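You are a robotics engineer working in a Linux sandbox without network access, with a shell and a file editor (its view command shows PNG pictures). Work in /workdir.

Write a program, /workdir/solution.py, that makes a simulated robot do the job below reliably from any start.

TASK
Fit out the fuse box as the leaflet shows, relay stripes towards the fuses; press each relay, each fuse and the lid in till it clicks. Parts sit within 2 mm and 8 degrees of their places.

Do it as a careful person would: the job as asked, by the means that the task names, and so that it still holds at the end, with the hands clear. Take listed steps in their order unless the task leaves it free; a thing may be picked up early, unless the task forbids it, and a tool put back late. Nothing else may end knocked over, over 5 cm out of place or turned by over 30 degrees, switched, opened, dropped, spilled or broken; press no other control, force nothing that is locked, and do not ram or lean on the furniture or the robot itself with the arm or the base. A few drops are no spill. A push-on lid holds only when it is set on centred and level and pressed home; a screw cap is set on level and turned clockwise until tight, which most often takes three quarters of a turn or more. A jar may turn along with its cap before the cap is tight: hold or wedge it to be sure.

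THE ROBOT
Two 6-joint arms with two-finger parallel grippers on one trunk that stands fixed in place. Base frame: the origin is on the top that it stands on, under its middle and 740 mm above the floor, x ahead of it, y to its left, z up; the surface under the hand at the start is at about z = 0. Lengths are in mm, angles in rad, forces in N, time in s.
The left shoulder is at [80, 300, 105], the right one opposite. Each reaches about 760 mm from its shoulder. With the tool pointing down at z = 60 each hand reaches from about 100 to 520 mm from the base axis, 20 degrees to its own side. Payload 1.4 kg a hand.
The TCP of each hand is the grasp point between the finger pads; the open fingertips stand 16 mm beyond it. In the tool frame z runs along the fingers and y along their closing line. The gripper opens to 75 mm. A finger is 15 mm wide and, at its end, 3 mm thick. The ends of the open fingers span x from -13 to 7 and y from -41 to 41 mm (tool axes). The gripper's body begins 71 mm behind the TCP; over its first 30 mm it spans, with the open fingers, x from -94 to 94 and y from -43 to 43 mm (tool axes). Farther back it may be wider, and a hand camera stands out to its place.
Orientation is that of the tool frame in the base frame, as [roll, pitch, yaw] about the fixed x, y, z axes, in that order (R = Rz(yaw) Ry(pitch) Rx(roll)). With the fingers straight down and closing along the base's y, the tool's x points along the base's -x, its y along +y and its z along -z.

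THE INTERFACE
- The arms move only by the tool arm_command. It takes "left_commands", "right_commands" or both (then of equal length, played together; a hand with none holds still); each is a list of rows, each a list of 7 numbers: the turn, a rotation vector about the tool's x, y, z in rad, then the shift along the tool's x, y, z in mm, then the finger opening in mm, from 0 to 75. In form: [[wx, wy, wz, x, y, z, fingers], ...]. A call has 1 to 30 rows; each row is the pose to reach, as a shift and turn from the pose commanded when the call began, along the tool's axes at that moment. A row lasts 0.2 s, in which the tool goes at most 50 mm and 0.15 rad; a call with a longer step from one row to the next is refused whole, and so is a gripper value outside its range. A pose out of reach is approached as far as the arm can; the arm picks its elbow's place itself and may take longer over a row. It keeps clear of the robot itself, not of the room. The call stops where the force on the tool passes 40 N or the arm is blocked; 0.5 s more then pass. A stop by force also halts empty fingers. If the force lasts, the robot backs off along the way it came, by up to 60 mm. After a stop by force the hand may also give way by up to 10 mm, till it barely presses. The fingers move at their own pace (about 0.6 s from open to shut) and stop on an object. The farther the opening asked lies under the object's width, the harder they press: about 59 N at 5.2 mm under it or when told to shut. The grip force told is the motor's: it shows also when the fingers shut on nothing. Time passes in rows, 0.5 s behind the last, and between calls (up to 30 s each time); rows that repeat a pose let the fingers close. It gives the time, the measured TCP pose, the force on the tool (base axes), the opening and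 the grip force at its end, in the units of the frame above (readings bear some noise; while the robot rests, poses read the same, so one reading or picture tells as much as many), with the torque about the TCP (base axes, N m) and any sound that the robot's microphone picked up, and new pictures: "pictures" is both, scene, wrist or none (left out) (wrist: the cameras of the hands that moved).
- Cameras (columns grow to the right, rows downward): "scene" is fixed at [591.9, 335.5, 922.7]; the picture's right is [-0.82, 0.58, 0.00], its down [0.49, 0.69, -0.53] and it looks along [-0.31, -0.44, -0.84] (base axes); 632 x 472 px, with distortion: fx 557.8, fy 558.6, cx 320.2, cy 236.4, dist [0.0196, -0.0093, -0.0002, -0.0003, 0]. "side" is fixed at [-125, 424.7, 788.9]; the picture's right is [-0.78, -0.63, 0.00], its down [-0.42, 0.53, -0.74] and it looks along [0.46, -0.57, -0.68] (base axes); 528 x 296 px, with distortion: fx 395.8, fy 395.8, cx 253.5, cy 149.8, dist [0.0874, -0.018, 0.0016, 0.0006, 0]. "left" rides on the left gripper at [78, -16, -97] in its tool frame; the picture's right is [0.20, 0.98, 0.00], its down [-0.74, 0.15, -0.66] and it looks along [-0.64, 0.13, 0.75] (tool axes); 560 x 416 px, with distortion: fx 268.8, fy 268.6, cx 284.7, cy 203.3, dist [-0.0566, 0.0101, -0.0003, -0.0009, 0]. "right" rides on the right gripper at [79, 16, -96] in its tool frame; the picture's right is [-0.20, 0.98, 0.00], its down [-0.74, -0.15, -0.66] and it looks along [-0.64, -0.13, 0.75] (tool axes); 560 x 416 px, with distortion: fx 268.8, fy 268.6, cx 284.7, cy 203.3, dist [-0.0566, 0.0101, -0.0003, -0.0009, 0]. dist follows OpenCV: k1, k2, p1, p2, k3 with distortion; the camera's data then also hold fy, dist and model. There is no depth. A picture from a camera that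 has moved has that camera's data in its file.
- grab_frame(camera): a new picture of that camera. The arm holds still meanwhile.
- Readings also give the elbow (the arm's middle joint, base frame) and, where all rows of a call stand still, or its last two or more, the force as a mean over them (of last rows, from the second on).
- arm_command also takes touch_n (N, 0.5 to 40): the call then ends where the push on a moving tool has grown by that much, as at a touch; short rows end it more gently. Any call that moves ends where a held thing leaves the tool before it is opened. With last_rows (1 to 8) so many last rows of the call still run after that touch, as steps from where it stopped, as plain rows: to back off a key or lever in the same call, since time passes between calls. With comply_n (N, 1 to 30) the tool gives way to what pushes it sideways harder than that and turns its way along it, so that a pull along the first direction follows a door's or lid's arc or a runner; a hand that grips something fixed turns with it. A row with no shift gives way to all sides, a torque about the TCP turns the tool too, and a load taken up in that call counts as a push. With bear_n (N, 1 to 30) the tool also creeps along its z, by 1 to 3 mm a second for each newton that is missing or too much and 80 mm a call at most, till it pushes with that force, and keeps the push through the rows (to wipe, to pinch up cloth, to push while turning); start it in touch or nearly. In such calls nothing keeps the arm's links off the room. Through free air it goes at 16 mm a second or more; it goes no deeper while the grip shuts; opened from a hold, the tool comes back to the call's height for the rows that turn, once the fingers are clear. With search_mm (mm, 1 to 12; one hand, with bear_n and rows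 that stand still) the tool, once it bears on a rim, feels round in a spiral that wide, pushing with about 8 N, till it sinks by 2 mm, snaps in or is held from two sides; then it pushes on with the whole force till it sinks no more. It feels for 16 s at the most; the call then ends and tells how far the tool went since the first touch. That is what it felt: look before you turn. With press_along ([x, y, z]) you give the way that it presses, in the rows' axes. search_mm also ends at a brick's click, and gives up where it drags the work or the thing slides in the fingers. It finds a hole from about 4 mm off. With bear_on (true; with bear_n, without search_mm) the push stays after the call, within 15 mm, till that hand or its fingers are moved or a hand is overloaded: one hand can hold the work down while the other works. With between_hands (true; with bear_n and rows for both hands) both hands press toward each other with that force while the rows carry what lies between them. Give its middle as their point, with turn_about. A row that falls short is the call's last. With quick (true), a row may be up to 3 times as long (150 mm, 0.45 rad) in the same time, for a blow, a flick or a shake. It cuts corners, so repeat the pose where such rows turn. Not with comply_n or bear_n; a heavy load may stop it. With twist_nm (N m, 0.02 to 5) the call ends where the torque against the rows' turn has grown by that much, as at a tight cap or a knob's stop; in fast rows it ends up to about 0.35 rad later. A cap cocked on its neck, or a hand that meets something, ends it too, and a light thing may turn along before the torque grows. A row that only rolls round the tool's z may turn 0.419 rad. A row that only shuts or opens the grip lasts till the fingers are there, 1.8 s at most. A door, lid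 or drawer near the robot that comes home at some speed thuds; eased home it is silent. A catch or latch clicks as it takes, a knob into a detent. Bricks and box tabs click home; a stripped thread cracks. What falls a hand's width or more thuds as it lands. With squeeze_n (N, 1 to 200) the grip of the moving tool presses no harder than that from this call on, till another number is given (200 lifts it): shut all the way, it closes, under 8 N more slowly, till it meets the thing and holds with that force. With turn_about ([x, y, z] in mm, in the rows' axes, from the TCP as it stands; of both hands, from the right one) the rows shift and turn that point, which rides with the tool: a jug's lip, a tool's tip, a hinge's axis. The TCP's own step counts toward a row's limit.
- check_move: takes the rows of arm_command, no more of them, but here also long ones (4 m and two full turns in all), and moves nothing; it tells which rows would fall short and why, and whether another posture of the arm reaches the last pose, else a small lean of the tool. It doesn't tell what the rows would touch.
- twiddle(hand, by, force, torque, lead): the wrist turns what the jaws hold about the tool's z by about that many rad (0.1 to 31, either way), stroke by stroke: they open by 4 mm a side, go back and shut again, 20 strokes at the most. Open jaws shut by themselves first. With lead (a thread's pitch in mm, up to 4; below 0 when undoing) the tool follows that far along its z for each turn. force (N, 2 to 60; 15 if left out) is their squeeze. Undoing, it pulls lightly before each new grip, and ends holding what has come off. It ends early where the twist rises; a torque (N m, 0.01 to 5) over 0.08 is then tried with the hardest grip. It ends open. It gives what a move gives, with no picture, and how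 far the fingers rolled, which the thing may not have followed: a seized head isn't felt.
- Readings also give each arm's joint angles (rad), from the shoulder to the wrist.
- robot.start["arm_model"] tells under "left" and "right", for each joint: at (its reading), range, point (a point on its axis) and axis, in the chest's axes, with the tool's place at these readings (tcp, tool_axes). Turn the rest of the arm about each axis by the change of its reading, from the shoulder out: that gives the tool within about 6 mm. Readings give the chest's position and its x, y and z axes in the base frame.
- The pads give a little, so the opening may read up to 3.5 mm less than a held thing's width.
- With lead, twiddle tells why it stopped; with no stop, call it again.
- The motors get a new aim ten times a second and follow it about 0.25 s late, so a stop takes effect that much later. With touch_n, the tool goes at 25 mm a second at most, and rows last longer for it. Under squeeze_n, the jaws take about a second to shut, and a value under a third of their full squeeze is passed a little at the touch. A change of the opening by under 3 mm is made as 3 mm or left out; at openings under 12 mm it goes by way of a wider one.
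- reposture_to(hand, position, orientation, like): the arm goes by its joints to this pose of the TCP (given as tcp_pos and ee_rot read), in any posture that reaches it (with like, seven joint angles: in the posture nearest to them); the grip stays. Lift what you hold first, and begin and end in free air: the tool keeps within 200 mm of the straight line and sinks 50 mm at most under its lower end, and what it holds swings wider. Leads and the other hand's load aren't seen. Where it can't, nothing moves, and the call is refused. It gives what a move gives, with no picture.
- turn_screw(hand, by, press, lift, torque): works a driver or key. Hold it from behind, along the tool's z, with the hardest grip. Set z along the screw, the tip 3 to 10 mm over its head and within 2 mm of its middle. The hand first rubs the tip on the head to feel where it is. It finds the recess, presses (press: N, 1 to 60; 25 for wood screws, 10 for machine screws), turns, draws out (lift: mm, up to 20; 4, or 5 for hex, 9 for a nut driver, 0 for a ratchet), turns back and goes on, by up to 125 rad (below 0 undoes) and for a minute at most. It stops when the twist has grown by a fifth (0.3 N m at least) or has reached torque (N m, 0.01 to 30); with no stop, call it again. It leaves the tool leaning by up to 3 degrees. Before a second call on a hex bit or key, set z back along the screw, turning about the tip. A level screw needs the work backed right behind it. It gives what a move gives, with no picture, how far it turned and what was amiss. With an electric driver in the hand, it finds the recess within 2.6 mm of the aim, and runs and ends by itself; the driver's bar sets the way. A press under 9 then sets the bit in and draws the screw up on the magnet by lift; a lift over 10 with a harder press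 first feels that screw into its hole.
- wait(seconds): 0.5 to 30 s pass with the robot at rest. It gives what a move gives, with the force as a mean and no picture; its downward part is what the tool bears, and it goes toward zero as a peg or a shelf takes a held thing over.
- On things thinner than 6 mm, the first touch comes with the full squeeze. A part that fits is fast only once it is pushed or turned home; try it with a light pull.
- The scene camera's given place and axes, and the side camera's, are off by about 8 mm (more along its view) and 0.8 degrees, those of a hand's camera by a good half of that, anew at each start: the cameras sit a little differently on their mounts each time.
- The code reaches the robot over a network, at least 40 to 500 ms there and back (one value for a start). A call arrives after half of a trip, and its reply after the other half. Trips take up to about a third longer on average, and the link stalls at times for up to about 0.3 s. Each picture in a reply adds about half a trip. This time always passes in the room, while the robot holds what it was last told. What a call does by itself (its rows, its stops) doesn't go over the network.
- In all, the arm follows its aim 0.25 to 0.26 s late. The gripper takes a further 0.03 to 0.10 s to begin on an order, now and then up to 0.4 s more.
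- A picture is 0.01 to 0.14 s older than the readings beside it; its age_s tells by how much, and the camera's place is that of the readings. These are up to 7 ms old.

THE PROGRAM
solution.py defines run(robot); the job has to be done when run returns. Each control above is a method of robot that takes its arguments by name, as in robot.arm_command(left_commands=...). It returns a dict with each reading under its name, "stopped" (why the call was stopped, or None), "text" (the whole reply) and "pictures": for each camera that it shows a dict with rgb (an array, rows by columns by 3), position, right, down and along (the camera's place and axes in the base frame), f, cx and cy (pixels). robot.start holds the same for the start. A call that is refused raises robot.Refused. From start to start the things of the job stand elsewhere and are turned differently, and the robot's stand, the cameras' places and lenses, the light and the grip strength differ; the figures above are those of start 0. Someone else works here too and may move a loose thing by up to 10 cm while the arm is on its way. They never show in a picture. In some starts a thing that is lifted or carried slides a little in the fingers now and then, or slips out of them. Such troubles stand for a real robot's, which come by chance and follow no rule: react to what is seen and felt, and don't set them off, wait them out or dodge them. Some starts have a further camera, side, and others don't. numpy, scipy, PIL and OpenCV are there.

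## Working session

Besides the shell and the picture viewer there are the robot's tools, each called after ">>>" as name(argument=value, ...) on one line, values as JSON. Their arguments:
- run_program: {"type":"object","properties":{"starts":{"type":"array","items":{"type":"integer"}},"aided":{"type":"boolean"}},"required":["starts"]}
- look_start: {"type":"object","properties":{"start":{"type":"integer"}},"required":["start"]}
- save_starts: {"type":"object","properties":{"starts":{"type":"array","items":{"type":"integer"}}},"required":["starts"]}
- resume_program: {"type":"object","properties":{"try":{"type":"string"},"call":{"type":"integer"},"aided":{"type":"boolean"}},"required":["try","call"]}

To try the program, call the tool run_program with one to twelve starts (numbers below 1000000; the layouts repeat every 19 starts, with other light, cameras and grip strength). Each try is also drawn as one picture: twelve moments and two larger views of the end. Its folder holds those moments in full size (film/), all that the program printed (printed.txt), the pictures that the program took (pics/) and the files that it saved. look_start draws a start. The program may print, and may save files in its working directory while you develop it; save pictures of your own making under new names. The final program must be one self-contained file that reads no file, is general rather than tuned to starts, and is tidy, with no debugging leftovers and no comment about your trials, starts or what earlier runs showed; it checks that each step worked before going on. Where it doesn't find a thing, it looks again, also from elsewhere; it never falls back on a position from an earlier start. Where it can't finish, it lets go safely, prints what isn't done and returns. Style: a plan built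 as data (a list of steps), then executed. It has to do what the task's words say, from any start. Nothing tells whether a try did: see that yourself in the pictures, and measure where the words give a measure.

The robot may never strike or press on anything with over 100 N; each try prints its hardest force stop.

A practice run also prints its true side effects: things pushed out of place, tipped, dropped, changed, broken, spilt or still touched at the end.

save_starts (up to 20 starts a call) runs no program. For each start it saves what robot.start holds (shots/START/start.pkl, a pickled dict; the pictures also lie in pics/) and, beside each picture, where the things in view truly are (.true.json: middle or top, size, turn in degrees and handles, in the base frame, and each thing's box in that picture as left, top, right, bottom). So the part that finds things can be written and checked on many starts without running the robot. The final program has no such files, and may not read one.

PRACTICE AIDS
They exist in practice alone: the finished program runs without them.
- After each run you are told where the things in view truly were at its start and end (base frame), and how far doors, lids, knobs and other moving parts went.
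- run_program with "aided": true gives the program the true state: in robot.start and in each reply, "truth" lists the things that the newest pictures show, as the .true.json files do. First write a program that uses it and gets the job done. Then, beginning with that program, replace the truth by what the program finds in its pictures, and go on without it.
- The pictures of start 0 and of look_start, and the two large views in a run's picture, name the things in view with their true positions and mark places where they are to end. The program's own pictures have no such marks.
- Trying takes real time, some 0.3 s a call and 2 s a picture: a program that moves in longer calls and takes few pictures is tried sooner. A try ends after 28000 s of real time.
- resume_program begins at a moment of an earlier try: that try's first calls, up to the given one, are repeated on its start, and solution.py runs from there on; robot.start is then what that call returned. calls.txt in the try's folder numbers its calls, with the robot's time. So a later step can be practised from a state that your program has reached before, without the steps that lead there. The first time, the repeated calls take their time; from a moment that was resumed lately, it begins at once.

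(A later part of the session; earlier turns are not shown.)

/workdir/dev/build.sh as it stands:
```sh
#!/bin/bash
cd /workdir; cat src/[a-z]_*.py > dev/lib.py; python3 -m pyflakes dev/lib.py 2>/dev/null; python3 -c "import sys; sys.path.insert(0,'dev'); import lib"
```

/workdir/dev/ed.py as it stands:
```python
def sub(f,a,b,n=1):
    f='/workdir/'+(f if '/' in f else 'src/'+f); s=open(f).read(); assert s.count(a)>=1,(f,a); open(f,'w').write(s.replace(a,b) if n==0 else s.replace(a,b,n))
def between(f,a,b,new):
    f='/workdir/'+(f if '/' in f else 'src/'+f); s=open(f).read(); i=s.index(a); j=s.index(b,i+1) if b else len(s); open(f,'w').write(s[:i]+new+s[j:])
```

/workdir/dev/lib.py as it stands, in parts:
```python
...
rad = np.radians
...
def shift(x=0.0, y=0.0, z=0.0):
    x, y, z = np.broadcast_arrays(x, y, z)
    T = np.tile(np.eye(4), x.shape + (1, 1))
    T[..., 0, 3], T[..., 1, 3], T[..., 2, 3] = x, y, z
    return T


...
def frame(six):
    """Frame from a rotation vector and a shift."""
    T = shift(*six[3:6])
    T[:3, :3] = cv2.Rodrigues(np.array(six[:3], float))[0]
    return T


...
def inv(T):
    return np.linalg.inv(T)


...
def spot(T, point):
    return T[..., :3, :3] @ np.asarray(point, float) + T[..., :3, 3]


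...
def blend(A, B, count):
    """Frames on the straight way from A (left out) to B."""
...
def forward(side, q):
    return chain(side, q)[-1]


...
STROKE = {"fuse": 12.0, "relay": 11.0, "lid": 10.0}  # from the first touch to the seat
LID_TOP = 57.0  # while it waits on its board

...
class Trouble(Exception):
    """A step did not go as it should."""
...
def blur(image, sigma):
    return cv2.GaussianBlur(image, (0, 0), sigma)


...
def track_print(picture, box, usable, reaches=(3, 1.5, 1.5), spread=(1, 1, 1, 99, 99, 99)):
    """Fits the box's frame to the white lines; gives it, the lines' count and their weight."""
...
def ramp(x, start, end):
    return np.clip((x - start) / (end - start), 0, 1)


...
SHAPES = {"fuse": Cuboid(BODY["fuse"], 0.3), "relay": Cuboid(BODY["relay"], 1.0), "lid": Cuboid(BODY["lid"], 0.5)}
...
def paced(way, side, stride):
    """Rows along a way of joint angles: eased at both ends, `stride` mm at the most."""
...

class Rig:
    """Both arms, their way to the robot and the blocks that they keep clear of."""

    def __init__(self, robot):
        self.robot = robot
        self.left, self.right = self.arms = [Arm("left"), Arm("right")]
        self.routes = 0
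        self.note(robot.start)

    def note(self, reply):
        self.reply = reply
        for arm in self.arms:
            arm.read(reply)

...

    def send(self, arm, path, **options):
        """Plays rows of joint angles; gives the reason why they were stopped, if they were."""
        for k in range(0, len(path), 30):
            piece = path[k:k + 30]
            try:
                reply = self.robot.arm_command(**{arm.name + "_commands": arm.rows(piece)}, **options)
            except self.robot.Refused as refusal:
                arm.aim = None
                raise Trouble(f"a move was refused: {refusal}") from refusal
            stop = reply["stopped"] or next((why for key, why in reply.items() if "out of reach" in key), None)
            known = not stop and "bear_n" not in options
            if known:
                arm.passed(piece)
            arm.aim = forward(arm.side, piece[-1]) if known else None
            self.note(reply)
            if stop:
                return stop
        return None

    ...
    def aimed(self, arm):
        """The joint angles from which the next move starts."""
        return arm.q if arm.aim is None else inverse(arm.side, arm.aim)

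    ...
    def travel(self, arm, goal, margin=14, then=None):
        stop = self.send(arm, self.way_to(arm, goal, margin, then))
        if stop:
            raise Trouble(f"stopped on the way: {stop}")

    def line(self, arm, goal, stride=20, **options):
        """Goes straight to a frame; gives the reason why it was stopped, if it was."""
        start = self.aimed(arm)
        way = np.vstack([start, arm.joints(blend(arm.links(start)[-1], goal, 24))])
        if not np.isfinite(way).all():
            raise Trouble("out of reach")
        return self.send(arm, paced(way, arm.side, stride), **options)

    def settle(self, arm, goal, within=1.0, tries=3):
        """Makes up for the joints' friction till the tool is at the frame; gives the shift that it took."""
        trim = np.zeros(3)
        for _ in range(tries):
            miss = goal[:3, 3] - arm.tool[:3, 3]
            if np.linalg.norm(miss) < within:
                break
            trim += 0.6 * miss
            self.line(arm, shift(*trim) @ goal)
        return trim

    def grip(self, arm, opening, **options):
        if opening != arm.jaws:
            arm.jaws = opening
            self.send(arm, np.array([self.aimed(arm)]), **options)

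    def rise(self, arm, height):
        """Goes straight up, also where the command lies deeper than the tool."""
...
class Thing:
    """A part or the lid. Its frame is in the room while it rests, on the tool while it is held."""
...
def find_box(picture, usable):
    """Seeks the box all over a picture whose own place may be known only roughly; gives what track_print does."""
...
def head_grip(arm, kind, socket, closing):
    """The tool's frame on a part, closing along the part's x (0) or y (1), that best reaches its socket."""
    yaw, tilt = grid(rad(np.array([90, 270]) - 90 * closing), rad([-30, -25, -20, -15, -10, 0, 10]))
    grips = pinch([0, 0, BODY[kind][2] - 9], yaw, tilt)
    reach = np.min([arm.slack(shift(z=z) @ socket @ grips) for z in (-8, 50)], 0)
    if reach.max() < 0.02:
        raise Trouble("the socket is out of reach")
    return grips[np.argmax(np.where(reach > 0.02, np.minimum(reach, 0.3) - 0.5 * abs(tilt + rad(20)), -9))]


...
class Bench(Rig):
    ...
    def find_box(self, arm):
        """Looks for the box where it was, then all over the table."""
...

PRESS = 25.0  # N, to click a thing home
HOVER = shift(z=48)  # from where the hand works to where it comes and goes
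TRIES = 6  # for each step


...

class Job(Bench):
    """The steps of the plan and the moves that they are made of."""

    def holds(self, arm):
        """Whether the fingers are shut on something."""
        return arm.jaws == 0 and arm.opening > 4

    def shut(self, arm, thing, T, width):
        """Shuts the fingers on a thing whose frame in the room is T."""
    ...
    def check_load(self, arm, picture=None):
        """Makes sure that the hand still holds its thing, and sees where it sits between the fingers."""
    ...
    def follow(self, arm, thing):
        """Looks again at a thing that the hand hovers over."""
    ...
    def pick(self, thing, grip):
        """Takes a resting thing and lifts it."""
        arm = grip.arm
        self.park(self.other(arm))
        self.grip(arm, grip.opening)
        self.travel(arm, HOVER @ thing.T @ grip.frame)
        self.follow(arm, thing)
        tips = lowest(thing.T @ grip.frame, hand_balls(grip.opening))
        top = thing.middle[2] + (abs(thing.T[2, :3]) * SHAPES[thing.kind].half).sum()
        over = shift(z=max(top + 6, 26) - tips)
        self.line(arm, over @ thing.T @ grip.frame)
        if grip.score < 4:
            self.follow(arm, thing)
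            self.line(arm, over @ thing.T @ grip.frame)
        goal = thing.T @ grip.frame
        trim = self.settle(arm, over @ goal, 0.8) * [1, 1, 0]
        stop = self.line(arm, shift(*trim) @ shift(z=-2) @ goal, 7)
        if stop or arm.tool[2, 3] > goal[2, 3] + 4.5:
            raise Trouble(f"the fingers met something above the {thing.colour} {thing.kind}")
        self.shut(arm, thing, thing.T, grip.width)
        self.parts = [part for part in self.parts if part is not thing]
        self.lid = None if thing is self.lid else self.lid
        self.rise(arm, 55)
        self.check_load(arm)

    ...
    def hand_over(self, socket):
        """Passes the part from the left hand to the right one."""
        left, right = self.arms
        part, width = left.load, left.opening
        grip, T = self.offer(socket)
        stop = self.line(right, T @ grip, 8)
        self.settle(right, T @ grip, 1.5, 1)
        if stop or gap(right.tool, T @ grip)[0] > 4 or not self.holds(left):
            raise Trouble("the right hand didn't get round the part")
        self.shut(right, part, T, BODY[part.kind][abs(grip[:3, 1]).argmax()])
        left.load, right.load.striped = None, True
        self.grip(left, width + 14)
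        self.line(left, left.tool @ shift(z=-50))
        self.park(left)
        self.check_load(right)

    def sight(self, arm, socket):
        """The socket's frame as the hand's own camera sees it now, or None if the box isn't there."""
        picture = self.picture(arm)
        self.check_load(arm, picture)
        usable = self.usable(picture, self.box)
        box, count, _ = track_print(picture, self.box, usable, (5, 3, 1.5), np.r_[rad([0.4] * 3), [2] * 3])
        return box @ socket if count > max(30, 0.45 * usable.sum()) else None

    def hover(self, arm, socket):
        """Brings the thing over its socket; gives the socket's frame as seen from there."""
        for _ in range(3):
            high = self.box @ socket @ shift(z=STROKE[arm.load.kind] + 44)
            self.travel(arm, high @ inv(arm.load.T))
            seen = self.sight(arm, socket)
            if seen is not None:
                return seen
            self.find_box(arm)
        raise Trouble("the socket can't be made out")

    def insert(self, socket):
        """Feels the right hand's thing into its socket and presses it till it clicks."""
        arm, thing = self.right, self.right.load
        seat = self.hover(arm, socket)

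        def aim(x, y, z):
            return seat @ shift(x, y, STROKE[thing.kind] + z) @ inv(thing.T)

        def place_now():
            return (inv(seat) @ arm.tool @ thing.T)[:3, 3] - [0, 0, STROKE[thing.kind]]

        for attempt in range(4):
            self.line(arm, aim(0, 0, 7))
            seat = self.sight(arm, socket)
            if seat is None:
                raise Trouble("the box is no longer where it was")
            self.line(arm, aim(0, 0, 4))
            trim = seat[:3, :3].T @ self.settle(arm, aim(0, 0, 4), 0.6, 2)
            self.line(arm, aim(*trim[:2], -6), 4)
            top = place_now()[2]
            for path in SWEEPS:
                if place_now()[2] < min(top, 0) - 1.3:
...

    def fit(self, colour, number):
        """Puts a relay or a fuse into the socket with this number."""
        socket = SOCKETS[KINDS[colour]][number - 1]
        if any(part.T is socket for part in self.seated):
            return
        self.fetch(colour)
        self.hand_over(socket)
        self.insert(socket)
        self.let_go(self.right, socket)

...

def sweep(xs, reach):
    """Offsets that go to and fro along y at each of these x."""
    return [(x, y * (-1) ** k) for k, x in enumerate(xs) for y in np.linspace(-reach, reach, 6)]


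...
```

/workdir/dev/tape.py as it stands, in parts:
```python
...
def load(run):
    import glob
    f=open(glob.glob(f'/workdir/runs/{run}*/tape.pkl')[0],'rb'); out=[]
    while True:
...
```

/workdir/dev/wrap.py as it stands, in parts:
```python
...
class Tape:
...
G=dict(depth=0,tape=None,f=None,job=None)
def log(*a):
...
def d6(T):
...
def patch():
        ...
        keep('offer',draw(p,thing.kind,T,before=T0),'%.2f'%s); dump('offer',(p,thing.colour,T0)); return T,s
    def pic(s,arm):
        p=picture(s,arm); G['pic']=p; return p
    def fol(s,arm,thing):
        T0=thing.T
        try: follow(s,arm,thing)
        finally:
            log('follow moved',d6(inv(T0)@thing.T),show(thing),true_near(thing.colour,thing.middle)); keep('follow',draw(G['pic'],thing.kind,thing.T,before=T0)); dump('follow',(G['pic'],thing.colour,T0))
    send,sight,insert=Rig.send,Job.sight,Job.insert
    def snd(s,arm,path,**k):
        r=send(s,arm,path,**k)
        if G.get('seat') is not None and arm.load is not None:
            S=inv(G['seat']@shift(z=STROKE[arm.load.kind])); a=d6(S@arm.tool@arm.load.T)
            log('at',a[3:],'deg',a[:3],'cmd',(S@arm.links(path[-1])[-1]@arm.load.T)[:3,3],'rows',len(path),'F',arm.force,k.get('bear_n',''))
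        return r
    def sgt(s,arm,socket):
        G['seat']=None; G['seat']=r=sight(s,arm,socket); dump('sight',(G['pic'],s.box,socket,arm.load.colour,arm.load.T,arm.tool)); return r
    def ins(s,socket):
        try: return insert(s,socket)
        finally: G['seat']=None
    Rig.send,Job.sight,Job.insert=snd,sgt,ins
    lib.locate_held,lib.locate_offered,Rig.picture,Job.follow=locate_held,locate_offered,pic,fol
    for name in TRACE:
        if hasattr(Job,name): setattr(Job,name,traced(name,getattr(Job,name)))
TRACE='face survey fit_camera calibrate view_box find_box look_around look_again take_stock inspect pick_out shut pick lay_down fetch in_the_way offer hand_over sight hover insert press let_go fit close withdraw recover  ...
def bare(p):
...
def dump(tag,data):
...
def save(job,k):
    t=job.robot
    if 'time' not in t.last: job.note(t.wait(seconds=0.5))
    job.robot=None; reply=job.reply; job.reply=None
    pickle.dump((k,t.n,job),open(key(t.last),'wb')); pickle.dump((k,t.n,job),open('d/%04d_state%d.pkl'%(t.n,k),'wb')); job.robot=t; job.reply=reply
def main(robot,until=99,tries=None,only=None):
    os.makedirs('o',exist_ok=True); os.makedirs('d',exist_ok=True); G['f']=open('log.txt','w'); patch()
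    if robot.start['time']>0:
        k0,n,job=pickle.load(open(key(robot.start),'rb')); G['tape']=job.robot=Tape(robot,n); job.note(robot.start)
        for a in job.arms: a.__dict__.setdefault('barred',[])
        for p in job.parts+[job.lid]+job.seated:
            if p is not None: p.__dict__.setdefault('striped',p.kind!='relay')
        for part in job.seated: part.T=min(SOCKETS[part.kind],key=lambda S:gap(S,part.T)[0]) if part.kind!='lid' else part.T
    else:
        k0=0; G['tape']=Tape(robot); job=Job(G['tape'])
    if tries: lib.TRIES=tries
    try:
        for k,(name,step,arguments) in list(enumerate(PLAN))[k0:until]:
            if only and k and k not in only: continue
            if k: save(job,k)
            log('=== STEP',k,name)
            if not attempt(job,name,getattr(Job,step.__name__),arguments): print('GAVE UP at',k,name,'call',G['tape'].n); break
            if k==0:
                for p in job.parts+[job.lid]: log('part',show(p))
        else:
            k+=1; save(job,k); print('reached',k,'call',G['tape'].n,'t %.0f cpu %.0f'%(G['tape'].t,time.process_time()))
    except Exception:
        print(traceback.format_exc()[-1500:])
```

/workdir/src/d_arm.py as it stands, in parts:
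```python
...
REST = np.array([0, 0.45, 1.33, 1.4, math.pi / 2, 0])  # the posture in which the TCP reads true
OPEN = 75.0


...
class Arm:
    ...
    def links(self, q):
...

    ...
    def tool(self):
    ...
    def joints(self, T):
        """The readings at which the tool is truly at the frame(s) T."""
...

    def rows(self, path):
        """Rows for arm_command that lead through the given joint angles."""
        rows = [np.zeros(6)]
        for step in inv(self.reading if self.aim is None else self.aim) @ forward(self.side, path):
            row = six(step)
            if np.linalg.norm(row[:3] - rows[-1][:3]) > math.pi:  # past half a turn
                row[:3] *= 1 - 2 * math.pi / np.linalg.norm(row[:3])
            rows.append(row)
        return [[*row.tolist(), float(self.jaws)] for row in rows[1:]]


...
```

```bash
cd /workdir/dev; cat > /tmp/e1.py <<'E'
from ed import *
sub('d_arm.py','''OPEN = 75.0
''','''STIFFNESS = 1000 * np.array([80, 80, 80, 10, 10, 10])  # of the joints, in N mm for a rad
TREMOR = rad([0.2, 0.2, 0.2, 0.3, 0.3, 0.3])  # a to and fro that frees the joints from their friction
OPEN = 75.0
''')
sub('d_arm.py','''    def rows(self, path):''','''    def pressing(self, T, point, force):
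        """The joint angles to ask for, so that the tool stays at T while a point of it bears down with a force."""
        q = self.joints(T)
        levers = (spot(forward(self.side, q + 1e-4 * np.eye(6)), point) - spot(forward(self.side, q), point)) / 1e-4
        return q - force * levers[:, 2] / STIFFNESS

    def rows(self, path):''')
sub('f_rig.py','''class Rig:''','''def trembling(path):
    """Rows of joint angles with a tremor on them that dies away."""
    return path + np.outer((-1) ** np.arange(len(path)) * np.linspace(1, 0, len(path)), TREMOR)


class Rig:''')
sub('f_rig.py','''        self.routes = 0
''','''        self.routes = 0
        self.clicked = False  # whether the last that was heard of a push fit was that it took
''')
sub('f_rig.py','''        self.reply = reply
''','''        for sound in re.findall("snap|pop", str(reply.get("heard"))):
            self.clicked = sound == "snap"
''')
sub('f_rig.py','''known = not stop and "bear_n" not in options''','''known = not stop and arm.aim is not None''')
sub('f_rig.py','def send(self, arm, path, **options):','def send(self, arm, path):')
sub('f_rig.py','arm.rows(piece)}, **options)','arm.rows(piece)})')
between('f_rig.py','    def line(self','    def settle(','''    def straight(self, arm, goal, stride):
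        """Rows of the straight way to a frame."""
        start = self.aimed(arm)
        way = np.vstack([start, arm.joints(blend(arm.links(start)[-1], goal, 24))])
        if not np.isfinite(way).all():
            raise Trouble("out of reach")
        return paced(way, arm.side, stride)

    def line(self, arm, goal, stride=20):
        """Goes straight to a frame; gives the reason why it was stopped, if it was."""
        return self.send(arm, self.straight(arm, goal, stride))

    def ease(self, arm, goal, stride=20):
        """As line, but comes to rest closer to the frame than friction would let it."""
        way = self.straight(arm, goal, stride)
        return self.send(arm, np.vstack([way, trembling(np.tile(way[-1], (12, 1)))]))

''')
between('f_rig.py','    def settle(','    def grip(','')
sub('f_rig.py','def grip(self, arm, opening, **options):','def grip(self, arm, opening):')
sub('f_rig.py','np.array([self.aimed(arm)]), **options)','np.array([self.aimed(arm)]))')
sub('j_job.py','''        self.line(arm, over @ thing.T @ grip.frame)
        if grip.score < 4:
            self.follow(arm, thing)
            self.line(arm, over @ thing.T @ grip.frame)
        goal = thing.T @ grip.frame
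        trim = self.settle(arm, over @ goal, 0.8) * [1, 1, 0]
        stop = self.line(arm, shift(*trim) @ shift(z=-2) @ goal, 7)
''','''        self.ease(arm, over @ thing.T @ grip.frame)
        if grip.score < 4:
            self.follow(arm, thing)
            self.ease(arm, over @ thing.T @ grip.frame)
        goal = thing.T @ grip.frame
        stop = self.ease(arm, shift(z=-0.5) @ goal, 7)
''')
sub('j_job.py','''        stop = self.line(right, T @ grip, 8)
        self.settle(right, T @ grip, 1.5, 1)
''','''        stop = self.ease(right, T @ grip, 8)
''')
sub('j_job.py','''PRESS = 25.0  # N, to click a thing home
''','''PRESSES = (8, 14, 19, 23, 27, 31)  # N, one after the other till the thing clicks
''')
sub('j_job.py','''class Job(Bench):''','''class Search:
    """Where a socket lies from where it is seen, as odds that each miss changes."""

    def __init__(self, kind):
        self.places = np.stack(np.meshgrid(*[np.arange(-3.5, 3.51, 0.1)] * 2), -1)
        squares = (self.places ** 2).sum(-1)
        self.odds = np.exp(-squares / 0.5) + 0.04 * np.exp(-squares / 3.5)
        self.play = np.array(PLAYS[kind])
        self.strays = [np.zeros(2)]  # of the hand, from its aims

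    def catches(self, at):
        """For each place of the socket, how likely the thing goes in when it comes down at a point."""
        return ramp(abs(self.places - at) - self.play, 0.3, -0.3).prod(-1)

    def missed(self, aim, at):
        self.odds *= 1 - 0.9 * self.catches(at)
        self.strays.append(at - aim)

    def best(self):
        """The aim that promises most."""
        chances = cv2.filter2D(self.odds, -1, blur(self.catches(0), 2), borderType=cv2.BORDER_CONSTANT)
        return self.places.reshape(-1, 2)[chances.argmax()] - np.mean(self.strays[-5:], 0)


class Job(Bench):''')
between('j_job.py','    def sight(self','    def fit(self','''    def sight(self, arm, socket):
        """The frame at which the held thing would touch its socket, as the hand's camera sees it now, or None."""
        picture = self.picture(arm)
        self.check_load(arm, picture)
        usable = self.usable(picture, self.box)
        box, count, _ = track_print(picture, self.box, usable, (5, 3, 1.5), np.r_[rad([0.4] * 3), [2] * 3])
        return box @ socket @ shift(z=STROKE[arm.load.kind]) if count > max(30, 0.45 * usable.sum()) else None

    def hover(self, arm, socket):
        """Brings the thing close over its socket; gives what sight does."""
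        for _ in range(3):
            self.travel(arm, HOVER @ self.box @ socket @ shift(z=STROKE[arm.load.kind]) @ inv(arm.load.T))
            mouth = self.sight(arm, socket)
            if mouth is not None:
                self.ease(arm, mouth @ shift(z=8) @ inv(arm.load.T))
                mouth = self.sight(arm, socket)
            if mouth is not None:
                return mouth
            self.rise(arm, 45)
            self.find_box(arm)
        raise Trouble("the socket can't be made out")

    def peck(self, arm, mouth, at):
        """Sets the thing down lightly at a point of the socket's mouth; gives how deep it sinks."""
        def rows(heights):
            return arm.joints(mouth @ shift(*at, heights) @ inv(arm.load.T))

        lift = self.straight(arm, arm.links(self.aimed(arm))[-1] @ inv(arm.tool) @ shift(z=max(3 - self.height(arm, mouth), 0)) @ arm.tool, 9)
        if self.send(arm, np.vstack([rows([3.5, 3]), trembling(rows(np.linspace(2.5, 0.2, 14))), rows([-1, -2.5, -4, -5])])):
            raise Trouble("the hand met something at the socket")
        return -self.height(arm, mouth)

    def height(self, arm, mouth):
        return (inv(mouth) @ arm.tool @ arm.load.T)[2, 3]

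    def feel(self, arm, socket):
        """As sight, while the thing stands on the box: that tells how far from the camera it is."""
        mouth = self.sight(arm, socket)
        if mouth is None:
            raise Trouble("the box is no longer where it was")
        ray = spot(arm.tool @ arm.load.T, SHAPES[arm.load.kind].middle) - (arm.tool @ arm.mount)[:3, 3]
        return shift(*ray * self.height(arm, mouth) / (ray @ mouth[:3, 2])) @ mouth

    def insert(self, arm, socket):
        """Finds the socket with the thing that the hand holds, and presses the thing in till it clicks."""
        thing, search = arm.load, Search(arm.load.kind)
        mouth, aim, self.clicked = self.hover(arm, socket), BESIDE, False
        self.peck(arm, mouth, aim)
        for _ in range(PECKS):
            mouth = self.feel(arm, socket)
            search.missed(aim, (inv(mouth) @ arm.tool @ thing.T)[:2, 3])
            aim = search.best()
            if self.peck(arm, mouth, aim) > 1.2 and self.press(arm, mouth):
                return
        raise Trouble(f"the {thing.colour} {thing.kind} doesn't go in")

    def bear(self, arm, mouth, force):
        """Keeps the thing upright where it is, and bears down on it with a force."""
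        thing = arm.load
        T = mouth @ shift(*(inv(mouth) @ arm.tool @ thing.T)[:3, 3]) @ inv(thing.T)
        way = np.linspace(self.aimed(arm), arm.pressing(T, spot(thing.T, [0, 0, -5]), force), 4)[1:]
        return self.send(arm, trembling(np.vstack([way, np.tile(way[-1], (4, 1))])))

    def press(self, arm, mouth):
        """Presses ever harder, then lets up; tells whether the thing has clicked."""
        for force in PRESSES:
            if self.bear(arm, mouth, force) or self.clicked:
                break
        self.bear(arm, mouth, 1)
        return self.clicked

    def let_go(self, arm, socket):
        """Leaves the hand's thing in its socket."""
        self.seated.append(Thing(arm.load.colour, socket))
        self.grip(arm, arm.opening + 10)
        arm.load = None
        self.rise(arm, 45)

''')
sub('j_job.py','''        lift = self.straight(arm, arm.links(self.aimed(arm))[-1] @ inv(arm.tool) @ shift(z=max(3 - self.height(arm, mouth), 0)) @ arm.tool, 9)
''','')
sub('j_job.py','''TRIES = 6  # for each step
''','''BESIDE = np.array([2.2, 2.2])  # where a thing is sure to miss its socket
PECKS = 14  # at a socket
TRIES = 6  # for each step
''')
sub('j_job.py','self.insert(socket)\n        self.let_go(self.right','self.insert(self.right, socket)\n        self.let_go(self.right')
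sub('j_job.py','self.insert(socket)','self.insert(arm, socket)')
between('j_job.py','def sweep(','PLAN = ','')
sub('b_facts.py','LID_TOP = ','PLAYS = {"fuse": (0.5, 0.8), "relay": (0.55, 0.55), "lid": (1.2, 1.2)}  # how far off it still goes in\nLID_TOP = ')
sub('h_plan.py','abs(tilt + rad(20)), -9','abs(tilt + rad(14)), -9')
# wrapper
between('dev/wrap.py','    def snd(','    Rig.send,Job.sight','''    def snd(s,arm,path,**k):
        r=send(s,arm,path,**k)
        if G.get('seat') is not None and arm.load is not None:
            S=inv(G['seat']); a=d6(S@arm.tool@arm.load.T)
            log('at',a[3:],'deg',a[:3],'cmd',(S@arm.links(path[-1])[-1]@arm.load.T)[:3,3],'F',arm.force,'dq1 %.2f'%np.degrees(path[-1][0]-arm.q[0]))
        return r
    def sgt(s,arm,socket):
        G['seat']=None; G['seat']=r=sight(s,arm,socket); dump('sight',(G['pic'],s.box,socket,arm.load.colour,arm.load.T,arm.tool)); return r
    feel=Job.feel
    def fl(s,arm,socket):
        old=G['seat']; G['seat']=r=feel(s,arm,socket); log('felt',(inv(r)@arm.tool@arm.load.T)[:3,3],'mouth moved',(inv(old)@r)[:3,3],'eye',(inv(r)@arm.tool@arm.mount)[:3,3]); return r
    Job.feel=fl
    def ins(s,arm,socket):
        try: return insert(s,arm,socket)
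        finally: G['seat']=None
''')
sub('dev/wrap.py','job.robot=None; reply=job.reply; job.reply=None','job.robot=None')
sub('dev/wrap.py','job.robot=t; job.reply=reply','job.robot=t')
sub('dev/wrap.py',' sight hover insert',' hover insert')
sub('dev/wrap.py',"        for a in job.arms: a.__dict__.setdefault('barred',[])\n","        job.__dict__.setdefault('clicked',False)\n")
E
python3 /tmp/e1.py; ./build.sh; grep -n "self.reply" lib.py; cat > ../solution.py <<'E'
import sys
sys.path.insert(0,'/workdir/dev')
import wrap
def run(robot): wrap.main(robot,tries=2,until=7)
E
grep -n STEP ../runs/025_start*/log.txt | head -20
```

```text
952:        self.reply = reply
1903:            if "snap" in str(self.reply.get("heard")):
../runs/025_start0/log.txt:1:   0    0.0  === STEP 0 find the things
../runs/025_start0/log.txt:84:  66  162.7  === STEP 1 relay 1, grey
../runs/025_start0/log.txt:143: 129  273.0  === STEP 2 relay 2, white
../runs/025_start1/log.txt:1:   0    0.0  === STEP 0 find the things
../runs/025_start1/log.txt:84:  61  122.0  === STEP 1 relay 1, grey
../runs/025_start2/log.txt:1:   0    0.0  === STEP 0 find the things
../runs/025_start2/log.txt:85:  62  137.9  === STEP 1 relay 1, grey
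../runs/025_start3/log.txt:1:   0    0.0  === STEP 0 find the things
../runs/025_start3/log.txt:94:  71  152.8  === STEP 1 relay 1, greyTraceback (most recent call last):
  File "/tmp/e1.py", line 1, in <module>
    from ed import *
ModuleNotFoundError: No module named 'ed'
```

```bash
cd /workdir/dev; PYTHONPATH=. python3 /tmp/e1.py; ./build.sh; grep -n "self.reply" lib.py; cat > e.sh <<'E'
#!/bin/bash
# runs an edit script from stdin, then builds
cd /workdir/dev; (echo "from ed import *"; cat) > /tmp/edit.py; PYTHONPATH=. python3 /tmp/edit.py && ./build.sh
E
chmod +x e.sh
```

```text
(no output)
```

>>> run_program(starts=[0,2], aided=true)

```text
start 0: the program ran to its end; ended at 1152 s after 492 calls; force stops 0; side effects: none; picture: runs/028_start0/film.png
truly, at the start (base frame, mm): fuse box middle [310.0, -190.0, 25.0], turned -90.0 degrees; red fuse middle [410.0, -51.0, 4.0], turned 2.0 degrees; yellow fuse middle [129.0, -90.0, 4.0], turned -120.0 degrees; green fuse middle [501.0, 72.0, 4.0], turned 76.0 degrees; blue fuse middle [202.0, -164.0, 4.0], turned 39.0 degrees; yellow fuse middle [358.0, 224.0, 4.0], turned -18.0 degrees; orange fuse middle [324.0, 112.0, 24.0], turned 90.0 degrees; green fuse middle [324.0, 67.0, 24.0], turned 90.0 degrees; red fuse middle [466.0, -32.0, 4.0], turned -165.0 degrees; grey relay middle [387.0, 122.0, 28.0], turned 90.0 degrees; white relay middle [387.0, 58.0, 28.0], turned 90.0 degrees; grey relay middle [449.0, -119.0, 14.0], turned -157.0 degrees; teal relay middle [282.0, 202.0, 14.0], turned 19.0 degrees; clear lid middle [309.0, -490.0, 40.0], turned 156.0 degrees; lid board middle [356.0, -443.0, 5.0], turned -90.0 degrees; black plug middle [327.0, 467.0, 8.0], turned 0.0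 degrees
truly, at the end (base frame, mm): fuse box middle [310.0, -190.0, 25.0], turned -90.0 degrees; red fuse middle [283.0, -82.0, 55.0], turned -90.0 degrees; yellow fuse middle [129.0, -90.0, 4.0], turned -120.0 degrees; green fuse middle [501.0, 72.0, 4.0], turned 76.0 degrees; blue fuse middle [202.0, -164.0, 4.0], turned 39.0 degrees; yellow fuse middle [283.0, -113.0, 55.0], turned 90.0 degrees; orange fuse middle [324.0, 113.0, 24.0], turned 90.0 degrees; green fuse middle [324.0, 67.0, 24.0], turned 90.0 degrees; red fuse middle [466.0, -32.0, 4.0], turned -165.0 degrees; grey relay middle [340.0, -97.0, 58.0], turned 90.0 degrees; white relay middle [340.0, -159.0, 58.0], turned 89.0 degrees; grey relay middle [340.0, -221.0, 58.0], turned 90.0 degrees; teal relay middle [340.0, -283.0, 58.0], turned 90.0 degrees; clear lid middle [309.0, -490.0, 40.0], turned 156.0 degrees; fuse and relay board middle [354.0, 90.0, 10.0], turned -90.0 degrees; fuse box leaflet middle [621.0, -191.0, 133.0], turned -91.0 degrees
fuse 1, red: the red fuse doesn't go in
reached 7 call 492 t 1152 cpu 89

start 2: the program ran to its end; ended at 1173 s after 540 calls; force stops 0; side effects: none; picture: runs/028_start2/film.png
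truly, at the start (base frame, mm): fuse box middle [329.0, -57.0, 25.0], turned -19.0 degrees; red fuse middle [411.0, 382.0, 4.0], turned -26.0 degrees; yellow fuse middle [198.0, 275.0, 4.0], turned 117.0 degrees; green fuse middle [55.0, 98.0, 4.0], turned 116.0 degrees; blue fuse middle [335.0, 106.0, 4.0], turned 7.0 degrees; yellow fuse middle [440.0, 98.0, 4.0], turned -166.0 degrees; orange fuse middle [324.0, 262.0, 24.0], turned 90.0 degrees; green fuse middle [324.0, 217.0, 24.0], turned 90.0 degrees; red fuse middle [283.0, 379.0, 4.0], turned 166.0 degrees; grey relay middle [387.0, 272.0, 28.0], turned 90.0 degrees; white relay middle [387.0, 208.0, 28.0], turned 90.0 degrees; grey relay middle [503.0, 155.0, 14.0], turned -98.0 degrees; teal relay middle [456.0, 359.0, 14.0], turned 35.0 degrees; clear lid middle [309.0, -302.0, 40.0], turned 162.0 degrees; fuse and relay board middle [354.0, 240.0, 10.0], turned -90.0 degrees; lid board middle [344.0, -327.0, 5.0], turned -100.0 degrees
truly, at the end (base frame, mm): fuse box middle [329.0, -57.0, 25.0], turned -19.0 degrees; red fuse middle [158.0, 122.0, 4.0], turned 151.0 degrees; yellow fuse middle [198.0, 275.0, 4.0], turned 117.0 degrees; green fuse middle [55.0, 98.0, 4.0], turned 116.0 degrees; blue fuse middle [335.0, 106.0, 4.0], turned 7.0 degrees; yellow fuse middle [247.0, -58.0, 55.0], turned -19.0 degrees; orange fuse middle [324.0, 262.0, 24.0], turned 90.0 degrees; green fuse middle [324.0, 217.0, 24.0], turned 90.0 degrees; red fuse middle [218.0, -48.0, 55.0], turned 161.0 degrees; grey relay middle [250.0, 1.0, 58.0], turned 161.0 degrees; white relay middle [309.0, -19.0, 58.0], turned 161.0 degrees; grey relay middle [368.0, -39.0, 58.0], turned 161.0 degrees; teal relay middle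 [427.0, -59.0, 58.0], turned 161.0 degrees; clear lid middle [309.0, -302.0, 40.0], turned 162.0 degrees; lid board middle [344.0, -327.0, 5.0], turned -100.0 degrees; fuse and relay board middle [354.0, 240.0, 10.0], turned -90.0 degrees
fuse 1, red: the red fuse doesn't go in
fuse 2, yellow: the yellow fuse doesn't go in
reached 7 call 540 t 1173 cpu 78
```

```bash
cd /workdir; cat > dev/ins.sh <<'E'
#!/bin/bash
# insert parts of a log
cat /workdir/runs/$1*/log.txt | awk -v a=${2:-0} -v b=${3:-99999} '$1>=a && $1<=b' | grep -E "STEP|insert| at \[.*deg|felt|!!|TROUBLE" | sed -E 's/ +/ /g; s/^ ?([0-9]+) [0-9.]+ /\1 /; s/arm_command stopped: None //' | cut -c1-${4:-130}
E
chmod +x dev/ins.sh; dev/ins.sh 028_start0 | head -130
```

```text
0 === STEP 0 find the things
56 TROUBLE no place to look from
65 === STEP 1 relay 1, grey
137 insert right [ 0. 0. 0. -93. 30. 0.]
140 at [ 1. -0.5 7.4] deg [-0.3 -0.2 0. ] cmd [0.4 0.3 8. ] F [-1.3 -0.5 -0.5] dq1 0.03
142 at [ 2.3 2.7 -1.2] deg [ 0.2 -0. -0.2] cmd [ 3.3 3. -5. ] F [ 1.3 -0.3 3.1] dq1 -0.25
143 felt [ 3.3 2.5 -0. ] mouth moved [-1.4 0.2 -1.5] eye [105.5 -21.9 107.1]
144 at [-0.6 -0.4 -2.3] deg [ 0.1 -0.1 0.2] cmd [-1.1 -0.6 -5. ] F [2.5 1.9 2.9] dq1 0.02
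145 at [ 0.6 -0.1 -5.3] deg [-0.1 -0.3 0.1] cmd [ 9.6 -12.4 -19.9] F [-0.1 0.7 6.4] dq1 0.03
146 at [ 2.2 -0.4 -7.9] deg [-0.4 -0.5 -0.2] cmd [ 19.4 -21.4 -35. ] F [-0.5 0.4 11.4] dq1 -0.10
147 !! heard: snap
147 at [ 3. -1.4 -13.2] deg [-0.4 -0.5 0.1] cmd [ 27.5 -30.6 -46.7] F [ 0.3 0.4 14.3] dq1 -0.20
148 at [ 1.3 0.4 -11.1] deg [0.4 0.3 0.1] cmd [ 4.2 -2.9 -15.5] F [0.4 0.9 2.2] dq1 -0.03
150 === STEP 2 relay 2, white
195 insert right [ 0. 0. 0. -31. 30. 0.]
198 at [ 0.1 -1.1 7.5] deg [-0.2 -0.2 0.1] cmd [-0.3 -0.2 8. ] F [ 0.4 -0.8 -1.2] dq1 -0.04
200 at [ 2.5 2. -1.6] deg [-0.1 0.1 -0.1] cmd [ 2.7 2.4 -5. ] F [0.7 0.9 2.8] dq1 0.02
201 felt [ 1. -0.2 0. ] mouth moved [ 1.4 2. -1.4] eye [ -21. -103.3 104.2]
202 at [0. 1.1 0. ] deg [ 0. -0. 0.2] cmd [-0.1 0.9 -5. ] F [0.1 0.6 3.6] dq1 0.03
203 felt [1.3 1.7 0. ] mouth moved [-1.2 -0.8 0.2] eye [ -21.5 -101.9 103.1]
204 at [-0.6 -0.4 -2.7] deg [-0.2 0.2 0.2] cmd [-1. 0.1 -5. ] F [0. 0.8 2.5] dq1 0.20
205 at [-0.6 -1.1 -5.5] deg [-0.3 -0.1 0. ] cmd [ 5.9 -15.8 -18.7] F [-0.5 0. 5.4] dq1 0.14
206 at [-0.2 -1.7 -8.1] deg [-0.5 -0.2 -0.1] cmd [ 12.7 -28.1 -32.2] F [ 1.8 0.5 13.9] dq1 -0.03
207 !! heard: snap
207 at [ -0.1 -3. -12.8] deg [-0.6 -0.3 0.1] cmd [ 17.1 -39.6 -42.8] F [ 2.4 0.8 15.7] dq1 0.09
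208 at [ -0.9 -0.9 -10.9] deg [ 0.4 0.3 -0.1] cmd [ 0.6 -5. -14.8] F [ 0.7 -0.7 2.2] dq1 0.13
210 === STEP 3 relay 3, grey
258 insert right [ 0. 0. 0. 31. 30. 0.]
261 at [ 0.2 -1. 7.2] deg [-0.3 -0.1 0.2] cmd [-0.5 -0.1 8. ] F [ 0.1 0.4 -0.4] dq1 0.10
263 at [ 2.5 2.4 -1.6] deg [-0.1 0. -0.1] cmd [ 2.8 2.3 -5. ] F [1.3 0. 4.1] dq1 0.00
264 felt [ 2. 0.5 -0. ] mouth moved [ 0.5 1.5 -1.3] eye [-20.4 -99.8 106.9]
265 at [-0.6 1. -0.2] deg [0.1 0. 0.1] cmd [-0.4 0.7 -5. ] F [ 0.8 -0.1 4. ] dq1 -0.00
266 felt [-0.8 1.1 0. ] mouth moved [ 0.2 0. -0.2] eye [-22.6 -99. 107.3]
267 at [0.3 0.8 0.2] deg [ 0. -0. 0.1] cmd [ 0. 0.4 -5. ] F [0.5 0. 3.2] dq1 0.05
268 felt [ 0.5 0.8 -0. ] mouth moved [-0.2 -0.2 0.3] eye [-21.8 -99.6 106.6]
269 at [ 0.2 -0.2 -0.2] deg [-0.3 0.1 0.1] cmd [ 0.3 0.2 -5. ] F [2.3 0.1 5.6] dq1 0.08
270 felt [ 0.6 0. -0. ] mouth moved [-0.4 -0. -0.2] eye [-21.3 -99.2 107.9]
271 at [-1.2 0.8 -0.1] deg [0.1 0.1 0. ] cmd [-0.7 0. -5. ] F [ 0.9 -0.9 4.3] dq1 0.01
272 felt [-0.7 1. 0. ] mouth moved [-0.5 -0. -0.2] eye [-22. -99.1 107.4]
273 at [-0.3 -0.2 -1.8] deg [ 0. -0.1 0.2] cmd [-0.6 -0.2 -5. ] F [0.5 0.1 2.4] dq1 -0.01
274 at [ 0.3 -0.5 -5.1] deg [-0.4 -0.2 -0.2] cmd [ 4.1 -15.4 -16.3] F [0.5 1.1 5.2] dq1 0.03
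275 at [ 0.9 -0.9 -7.3] deg [-0.3 -0.1 -0.1] cmd [ 8.6 -27.8 -29.4] F [ 0.3 0.4 11.5] dq1 -0.07
276 !! heard: snap
276 at [ 0.8 -2.2 -12. ] deg [-0.7 -0.1 -0. ] cmd [ 11.4 -39. -39. ] F [ 0.4 0.7 15.6] dq1 -0.02
277 at [ -0.5 -0.5 -10.8] deg [0.3 0.2 0.1] cmd [ 0.7 -4.3 -13.9] F [2.1 0.9 2.6] dq1 0.05
279 === STEP 4 relay 4, teal
324 insert right [ 0. 0. 0. 93. 30. 0.]
327 at [ 0.2 -0.3 8.6] deg [-0.3 0.1 0.1] cmd [0.3 0. 8. ] F [-0.9 -0.9 -0.3] dq1 0.05
329 at [ 2.3 3. -1.7] deg [0.1 0.1 0.2] cmd [ 2.9 2.2 -5. ] F [ 0.1 -0.4 2.2] dq1 -0.04
330 felt [2.2 1.3 0. ] mouth moved [ 0.1 1.7 -1.6] eye [-18.9 -99.2 107.1]
331 at [-0.7 0.2 -2.1] deg [-0.2 0.1 0.3] cmd [-0.4 0.4 -5. ] F [2.3 0.3 2.2] dq1 -0.02
332 at [-1.1 -0.6 -5.1] deg [-0.5 -0. 0.5] cmd [ -0.6 -15.1 -15.9] F [-1.3 -1.2 3.7] dq1 0.08
333 at [-0.1 -1. -7.3] deg [-0.4 -0.2 -0.2] cmd [ 1.1 -27.9 -28.4] F [ 1. 0.7 12. ] dq1 -0.02
334 !! heard: snap
334 at [ 0.7 -2.1 -12.2] deg [-0.7 -0.3 -0.3] cmd [ 2.9 -38.8 -37.7] F [ 0. 0.4 13.8] dq1 -0.20
335 at [ 0.4 -0.1 -10.8] deg [ 0.3 0.1 -0.2] cmd [ 1.6 -4. -14. ] F [1.5 0.7 0.7] dq1 -0.14
337 === STEP 5 fuse 1, red
363 insert right [ 0. 0. 0. -108.5 -27. 0. ]
366 at [0.1 0.6 8.1] deg [-0. -0.2 -0.4] cmd [0.8 0.8 8. ] F [-0.5 -0.1 0.5] dq1 -0.19
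368 at [ 2.1 3.5 -2.7] deg [0.2 0.1 0. ] cmd [ 2.6 2.6 -5. ] F [0.4 0.5 0.9] dq1 0.01
369 felt [2. 0.8 0. ] mouth moved [ 0.5 2.7 -2.8] eye [-19.2 -98.1 109.5]
370 at [ 0.1 0.7 -0.8] deg [0.2 0. 0. ] cmd [ 0.3 0.9 -5. ] F [1.4 0.5 3.4] dq1 -0.12
371 felt [ 0.3 0.7 -0. ] mouth moved [-0.3 0. -1. ] eye [-19.9 -98.1 109.9]
372 at [-0.4 0.3 0.1] deg [ 0.1 -0.1 0.2] cmd [-0.7 -0.1 -5. ] F [1.8 1.1 4. ] dq1 0.03
373 felt [0.3 0.9 0. ] mouth moved [-0.6 -0.5 0.1] eye [-20.5 -97.9 109.9]
374 at [-0.9 0.5 0.7] deg [0.2 0.1 0.1] cmd [-0.9 -0.5 -5. ] F [-0.4 1. 4. ] dq1 0.06
375 felt [-1. 0.8 -0. ] mouth moved [ 0.2 -0.4 0.7] eye [-21.2 -98.4 109.4]
376 at [-0.5 1. 0.1] deg [0.1 0.2 0.1] cmd [ 0.4 0.2 -5. ] F [1.6 2.2 5. ] dq1 -0.01
377 felt [-0.8 0.5 0. ] mouth moved [0.3 0.4 0.1] eye [-20.8 -98.6 109.4]
378 at [ 0.8 0.5 -0.6] deg [ 0.1 -0.2 -0.1] cmd [ 0.9 0.2 -5. ] F [1.6 0.4 4.1] dq1 -0.10
379 felt [ 0.2 -0.7 0. ] mouth moved [ 0.5 1.2 -0.5] eye [-19.9 -99.7 109.5]
380 at [ 0.5 -0.5 -0.2] deg [-0. -0.2 0.1] cmd [-0.2 -0.6 -5. ] F [-1.1 -0.1 2.7] dq1 0.01
381 felt [ 0.3 -0.4 0. ] mouth moved [ 0.2 -0.2 -0.1] eye [-19.3 -99.5 109.2]
382 at [-0.6 -0.2 0.4] deg [ 0.3 0.1 -0. ] cmd [ 0.2 -0.2 -5. ] F [0.2 1.3 3.9] dq1 -0.16
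383 felt [-0.1 0.7 0. ] mouth moved [-0.4 -1. 0.5] eye [-19. -98.4 109.3]
384 at [-0.9 -0.7 0.1] deg [0.3 0.1 0.1] cmd [-0.7 -1.4 -5. ] F [1.6 0.3 3. ] dq1 -0.02
385 felt [-0.2 -0.4 0. ] mouth moved [-0.6 -0.3 0.1] eye [-19. -99.7 109.2]
386 at [0.4 0.2 0.1] deg [ 0.2 0. -0. ] cmd [ 1.9 0.1 -5. ] F [3.5 3.4 5.3] dq1 -0.27
387 felt [-0.1 -0.3 0. ] mouth moved [0.5 0.5 0.1] eye [-18.2 -99.2 109.6]
388 at [ 1.9 0.3 -0.5] deg [ 0.2 -0.1 0. ] cmd [ 1.9 0.2 -5. ] F [-0.3 1.9 4. ] dq1 -0.10
389 felt [ 1.1 -0.6 0. ] mouth moved [ 0.6 1.1 -0.5] eye [-16.9 -99.5 109.7]
390 at [-0.7 -1.3 0.1] deg [ 0.2 -0.2 -0. ] cmd [-1.2 -1.4 -5. ] F [0.5 1.5 3.7] dq1 -0.06
391 felt [ 0.3 -0.4 -0. ] mouth moved [-0.8 -1.2 0.2] eye [-18.9 -98.8 109.7]
392 at [-1.5 -0.9 0.4] deg [ 0.2 -0.1 -0. ] cmd [-1.3 -1.5 -5. ] F [0.6 1.9 4. ] dq1 -0.07
393 felt [-2. -0.6 -0. ] mouth moved [ 0. -0.2 0.2] eye [-20.1 -99.1 110. ]
394 at [-1.5 -0.5 0.3] deg [ 0.1 -0. 0.1] cmd [-1.3 -1.7 -5. ] F [0. 1. 3.6] dq1 0.06
395 felt [-0.7 -0.2 -0. ] mouth moved [-0.3 -0.4 0.6] eye [-20.9 -97.5 110.3]
396 at [ 1.1 1.7 -0.7] deg [ 0.3 -0. -0.1] cmd [ 2. 0.9 -5. ] F [0.1 1.7 2.5] dq1 -0.16
396 TROUBLE the red fuse doesn't go in
429 insert right [ 0. 0. 0. -108.5 -27. 0. ]
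432 at [0.7 0.5 8.7] deg [-0. -0.2 -0.1] cmd [0.8 0.8 8. ] F [-0.2 -0.1 0.9] dq1 -0.13
434 at [ 2.7 3.3 -1.4] deg [ 0.1 -0.1 -0.1] cmd [ 3. 3. -5.] F [ 0.1 -0.4 2.6] dq1 -0.08
435 felt [ 2.6 1.7 -0. ] mouth moved [ 0.2 1.7 -1.6] eye [ -18.3 -100. 103.8]
436 at [ 0. -0.1 -0.7] deg [ 0.2 -0. -0. ] cmd [-0.6 -0.1 -5. ] F [1.1 1.3 2.5] dq1 0.01
437 felt [0.3 0.2 0. ] mouth moved [-0.4 -0.1 -1. ] eye [ -20.6 -101. 104.5]
438 at [-1.3 -0. 0.7] deg [ 0.2 0.2 -0.1] cmd [-1.1 -0.3 -5. ] F [1.2 0.5 4.1] dq1 0.00
439 felt [-0.6 0.7 0. ] mouth moved [-0.5 -0.7 0.8] eye [ -21.7 -101. 104. ]
440 at [ 0.6 0.6 -0.7] deg [ 0.2 -0.3 -0.3] cmd [ 0. 0. -5.] F [2.1 1.1 3.8] dq1 -0.08
441 felt [-0. -0.5 0. ] mouth moved [ 0.6 1. -0.7] eye [ -21.7 -101.7 104.3]
442 at [0.8 0.5 0.1] deg [ 0.2 0.2 -0.1] cmd [ 0.9 0.3 -5. ] F [0.1 0. 1.7] dq1 0.02
443 felt [0.3 0.4 0. ] mouth moved [0.3 0.1 0.1] eye [ -20.1 -100.7 104.6]
444 at [-0.8 -0.6 -1.4] deg [ 0.1 -0.1 0.1] cmd [-1.4 -1. -5. ] F [1.1 0.6 2.1] dq1 0.03
445 at [ 0.1 -0.5 -5.7] deg [-0.1 -0.2 -0.3] cmd [ 9.4 -10.1 -16.5] F [-0.1 0.2 4.4] dq1 -0.01
446 at [ 0.3 -1.1 -8.7] deg [-0.4 -0.3 -0.4] cmd [ 17.7 -18.6 -31.1] F [-0.2 0.5 10.5] dq1 0.06
447 !! heard: snap
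447 at [ 1. -1.9 -13.7] deg [-0.4 -0.4 -0.3] cmd [ 25. -26. -42.2] F [ 2.1 1.1 15. ] dq1 -0.00
448 at [ -0.5 -0.4 -12. ] deg [ 0.3 0.2 -0.2] cmd [ 2.4 -3.1 -15.7] F [0.6 1.1 1.5] dq1 -0.04
450 === STEP 6 fuse 2, yellow
477 insert right [ 0. 0. 0. -77.5 -27. 0. ]
480 at [-0.2 -0.1 8. ] deg [-0.3 -0.1 0. ] cmd [0.2 0.2 8. ] F [0.7 0.1 0. ] dq1 -0.01
482 at [ 2.4 3.4 -0.8] deg [ 0.1 -0. -0.1] cmd [ 2.8 2.7 -5. ] F [2.2 3.1 4.3] dq1 -0.02
483 felt [ 1.6 1.6 -0. ] mouth moved [ 0.9 2. -1. ] eye [ -18.5 -100.6 102.5]
484 at [-0.1 0.6 -0.4] deg [ 0.1 -0.1 0.1] cmd [-0.2 -0.1 -5. ] F [ 0.6 -0.3 4.3] dq1 0.03
485 felt [0.4 1.5 0. ] mouth moved [-0.6 -0.8 -0.5] eye [ -19.6 -100.9 102.5]
486 at [-0. -0.2 -1.3] deg [ 0.1 -0.1 -0. ] cmd [-0.4 -0.6 -5. ] F [1.1 0.4 3. ] dq1 0.04
487 at [ 1. 0.2 -4.5] deg [-0.3 -0.5 -0.4] cmd [ 10.5 -11.3 -15.6] F [-0.9 -0.9 5.1] dq1 -0.09
488 at [ 1.9 -0.3 -8.8] deg [-0.4 -0.4 -0.4] cmd [ 18.9 -20.6 -28.5] F [ 0.2 1.6 10.4] dq1 -0.02
489 !! heard: snap
489 at [ 2.5 -1.4 -14.1] deg [-0.7 -0.4 -0.5] cmd [ 26.6 -29.3 -40. ] F [-0.1 1.1 15. ] dq1 -0.03
490 at [ 0.6 0.3 -12.4] deg [ 0.1 0.3 -0.3] cmd [ 3. -3.5 -15.9] F [1.1 2.8 2.9] dq1 0.24
```

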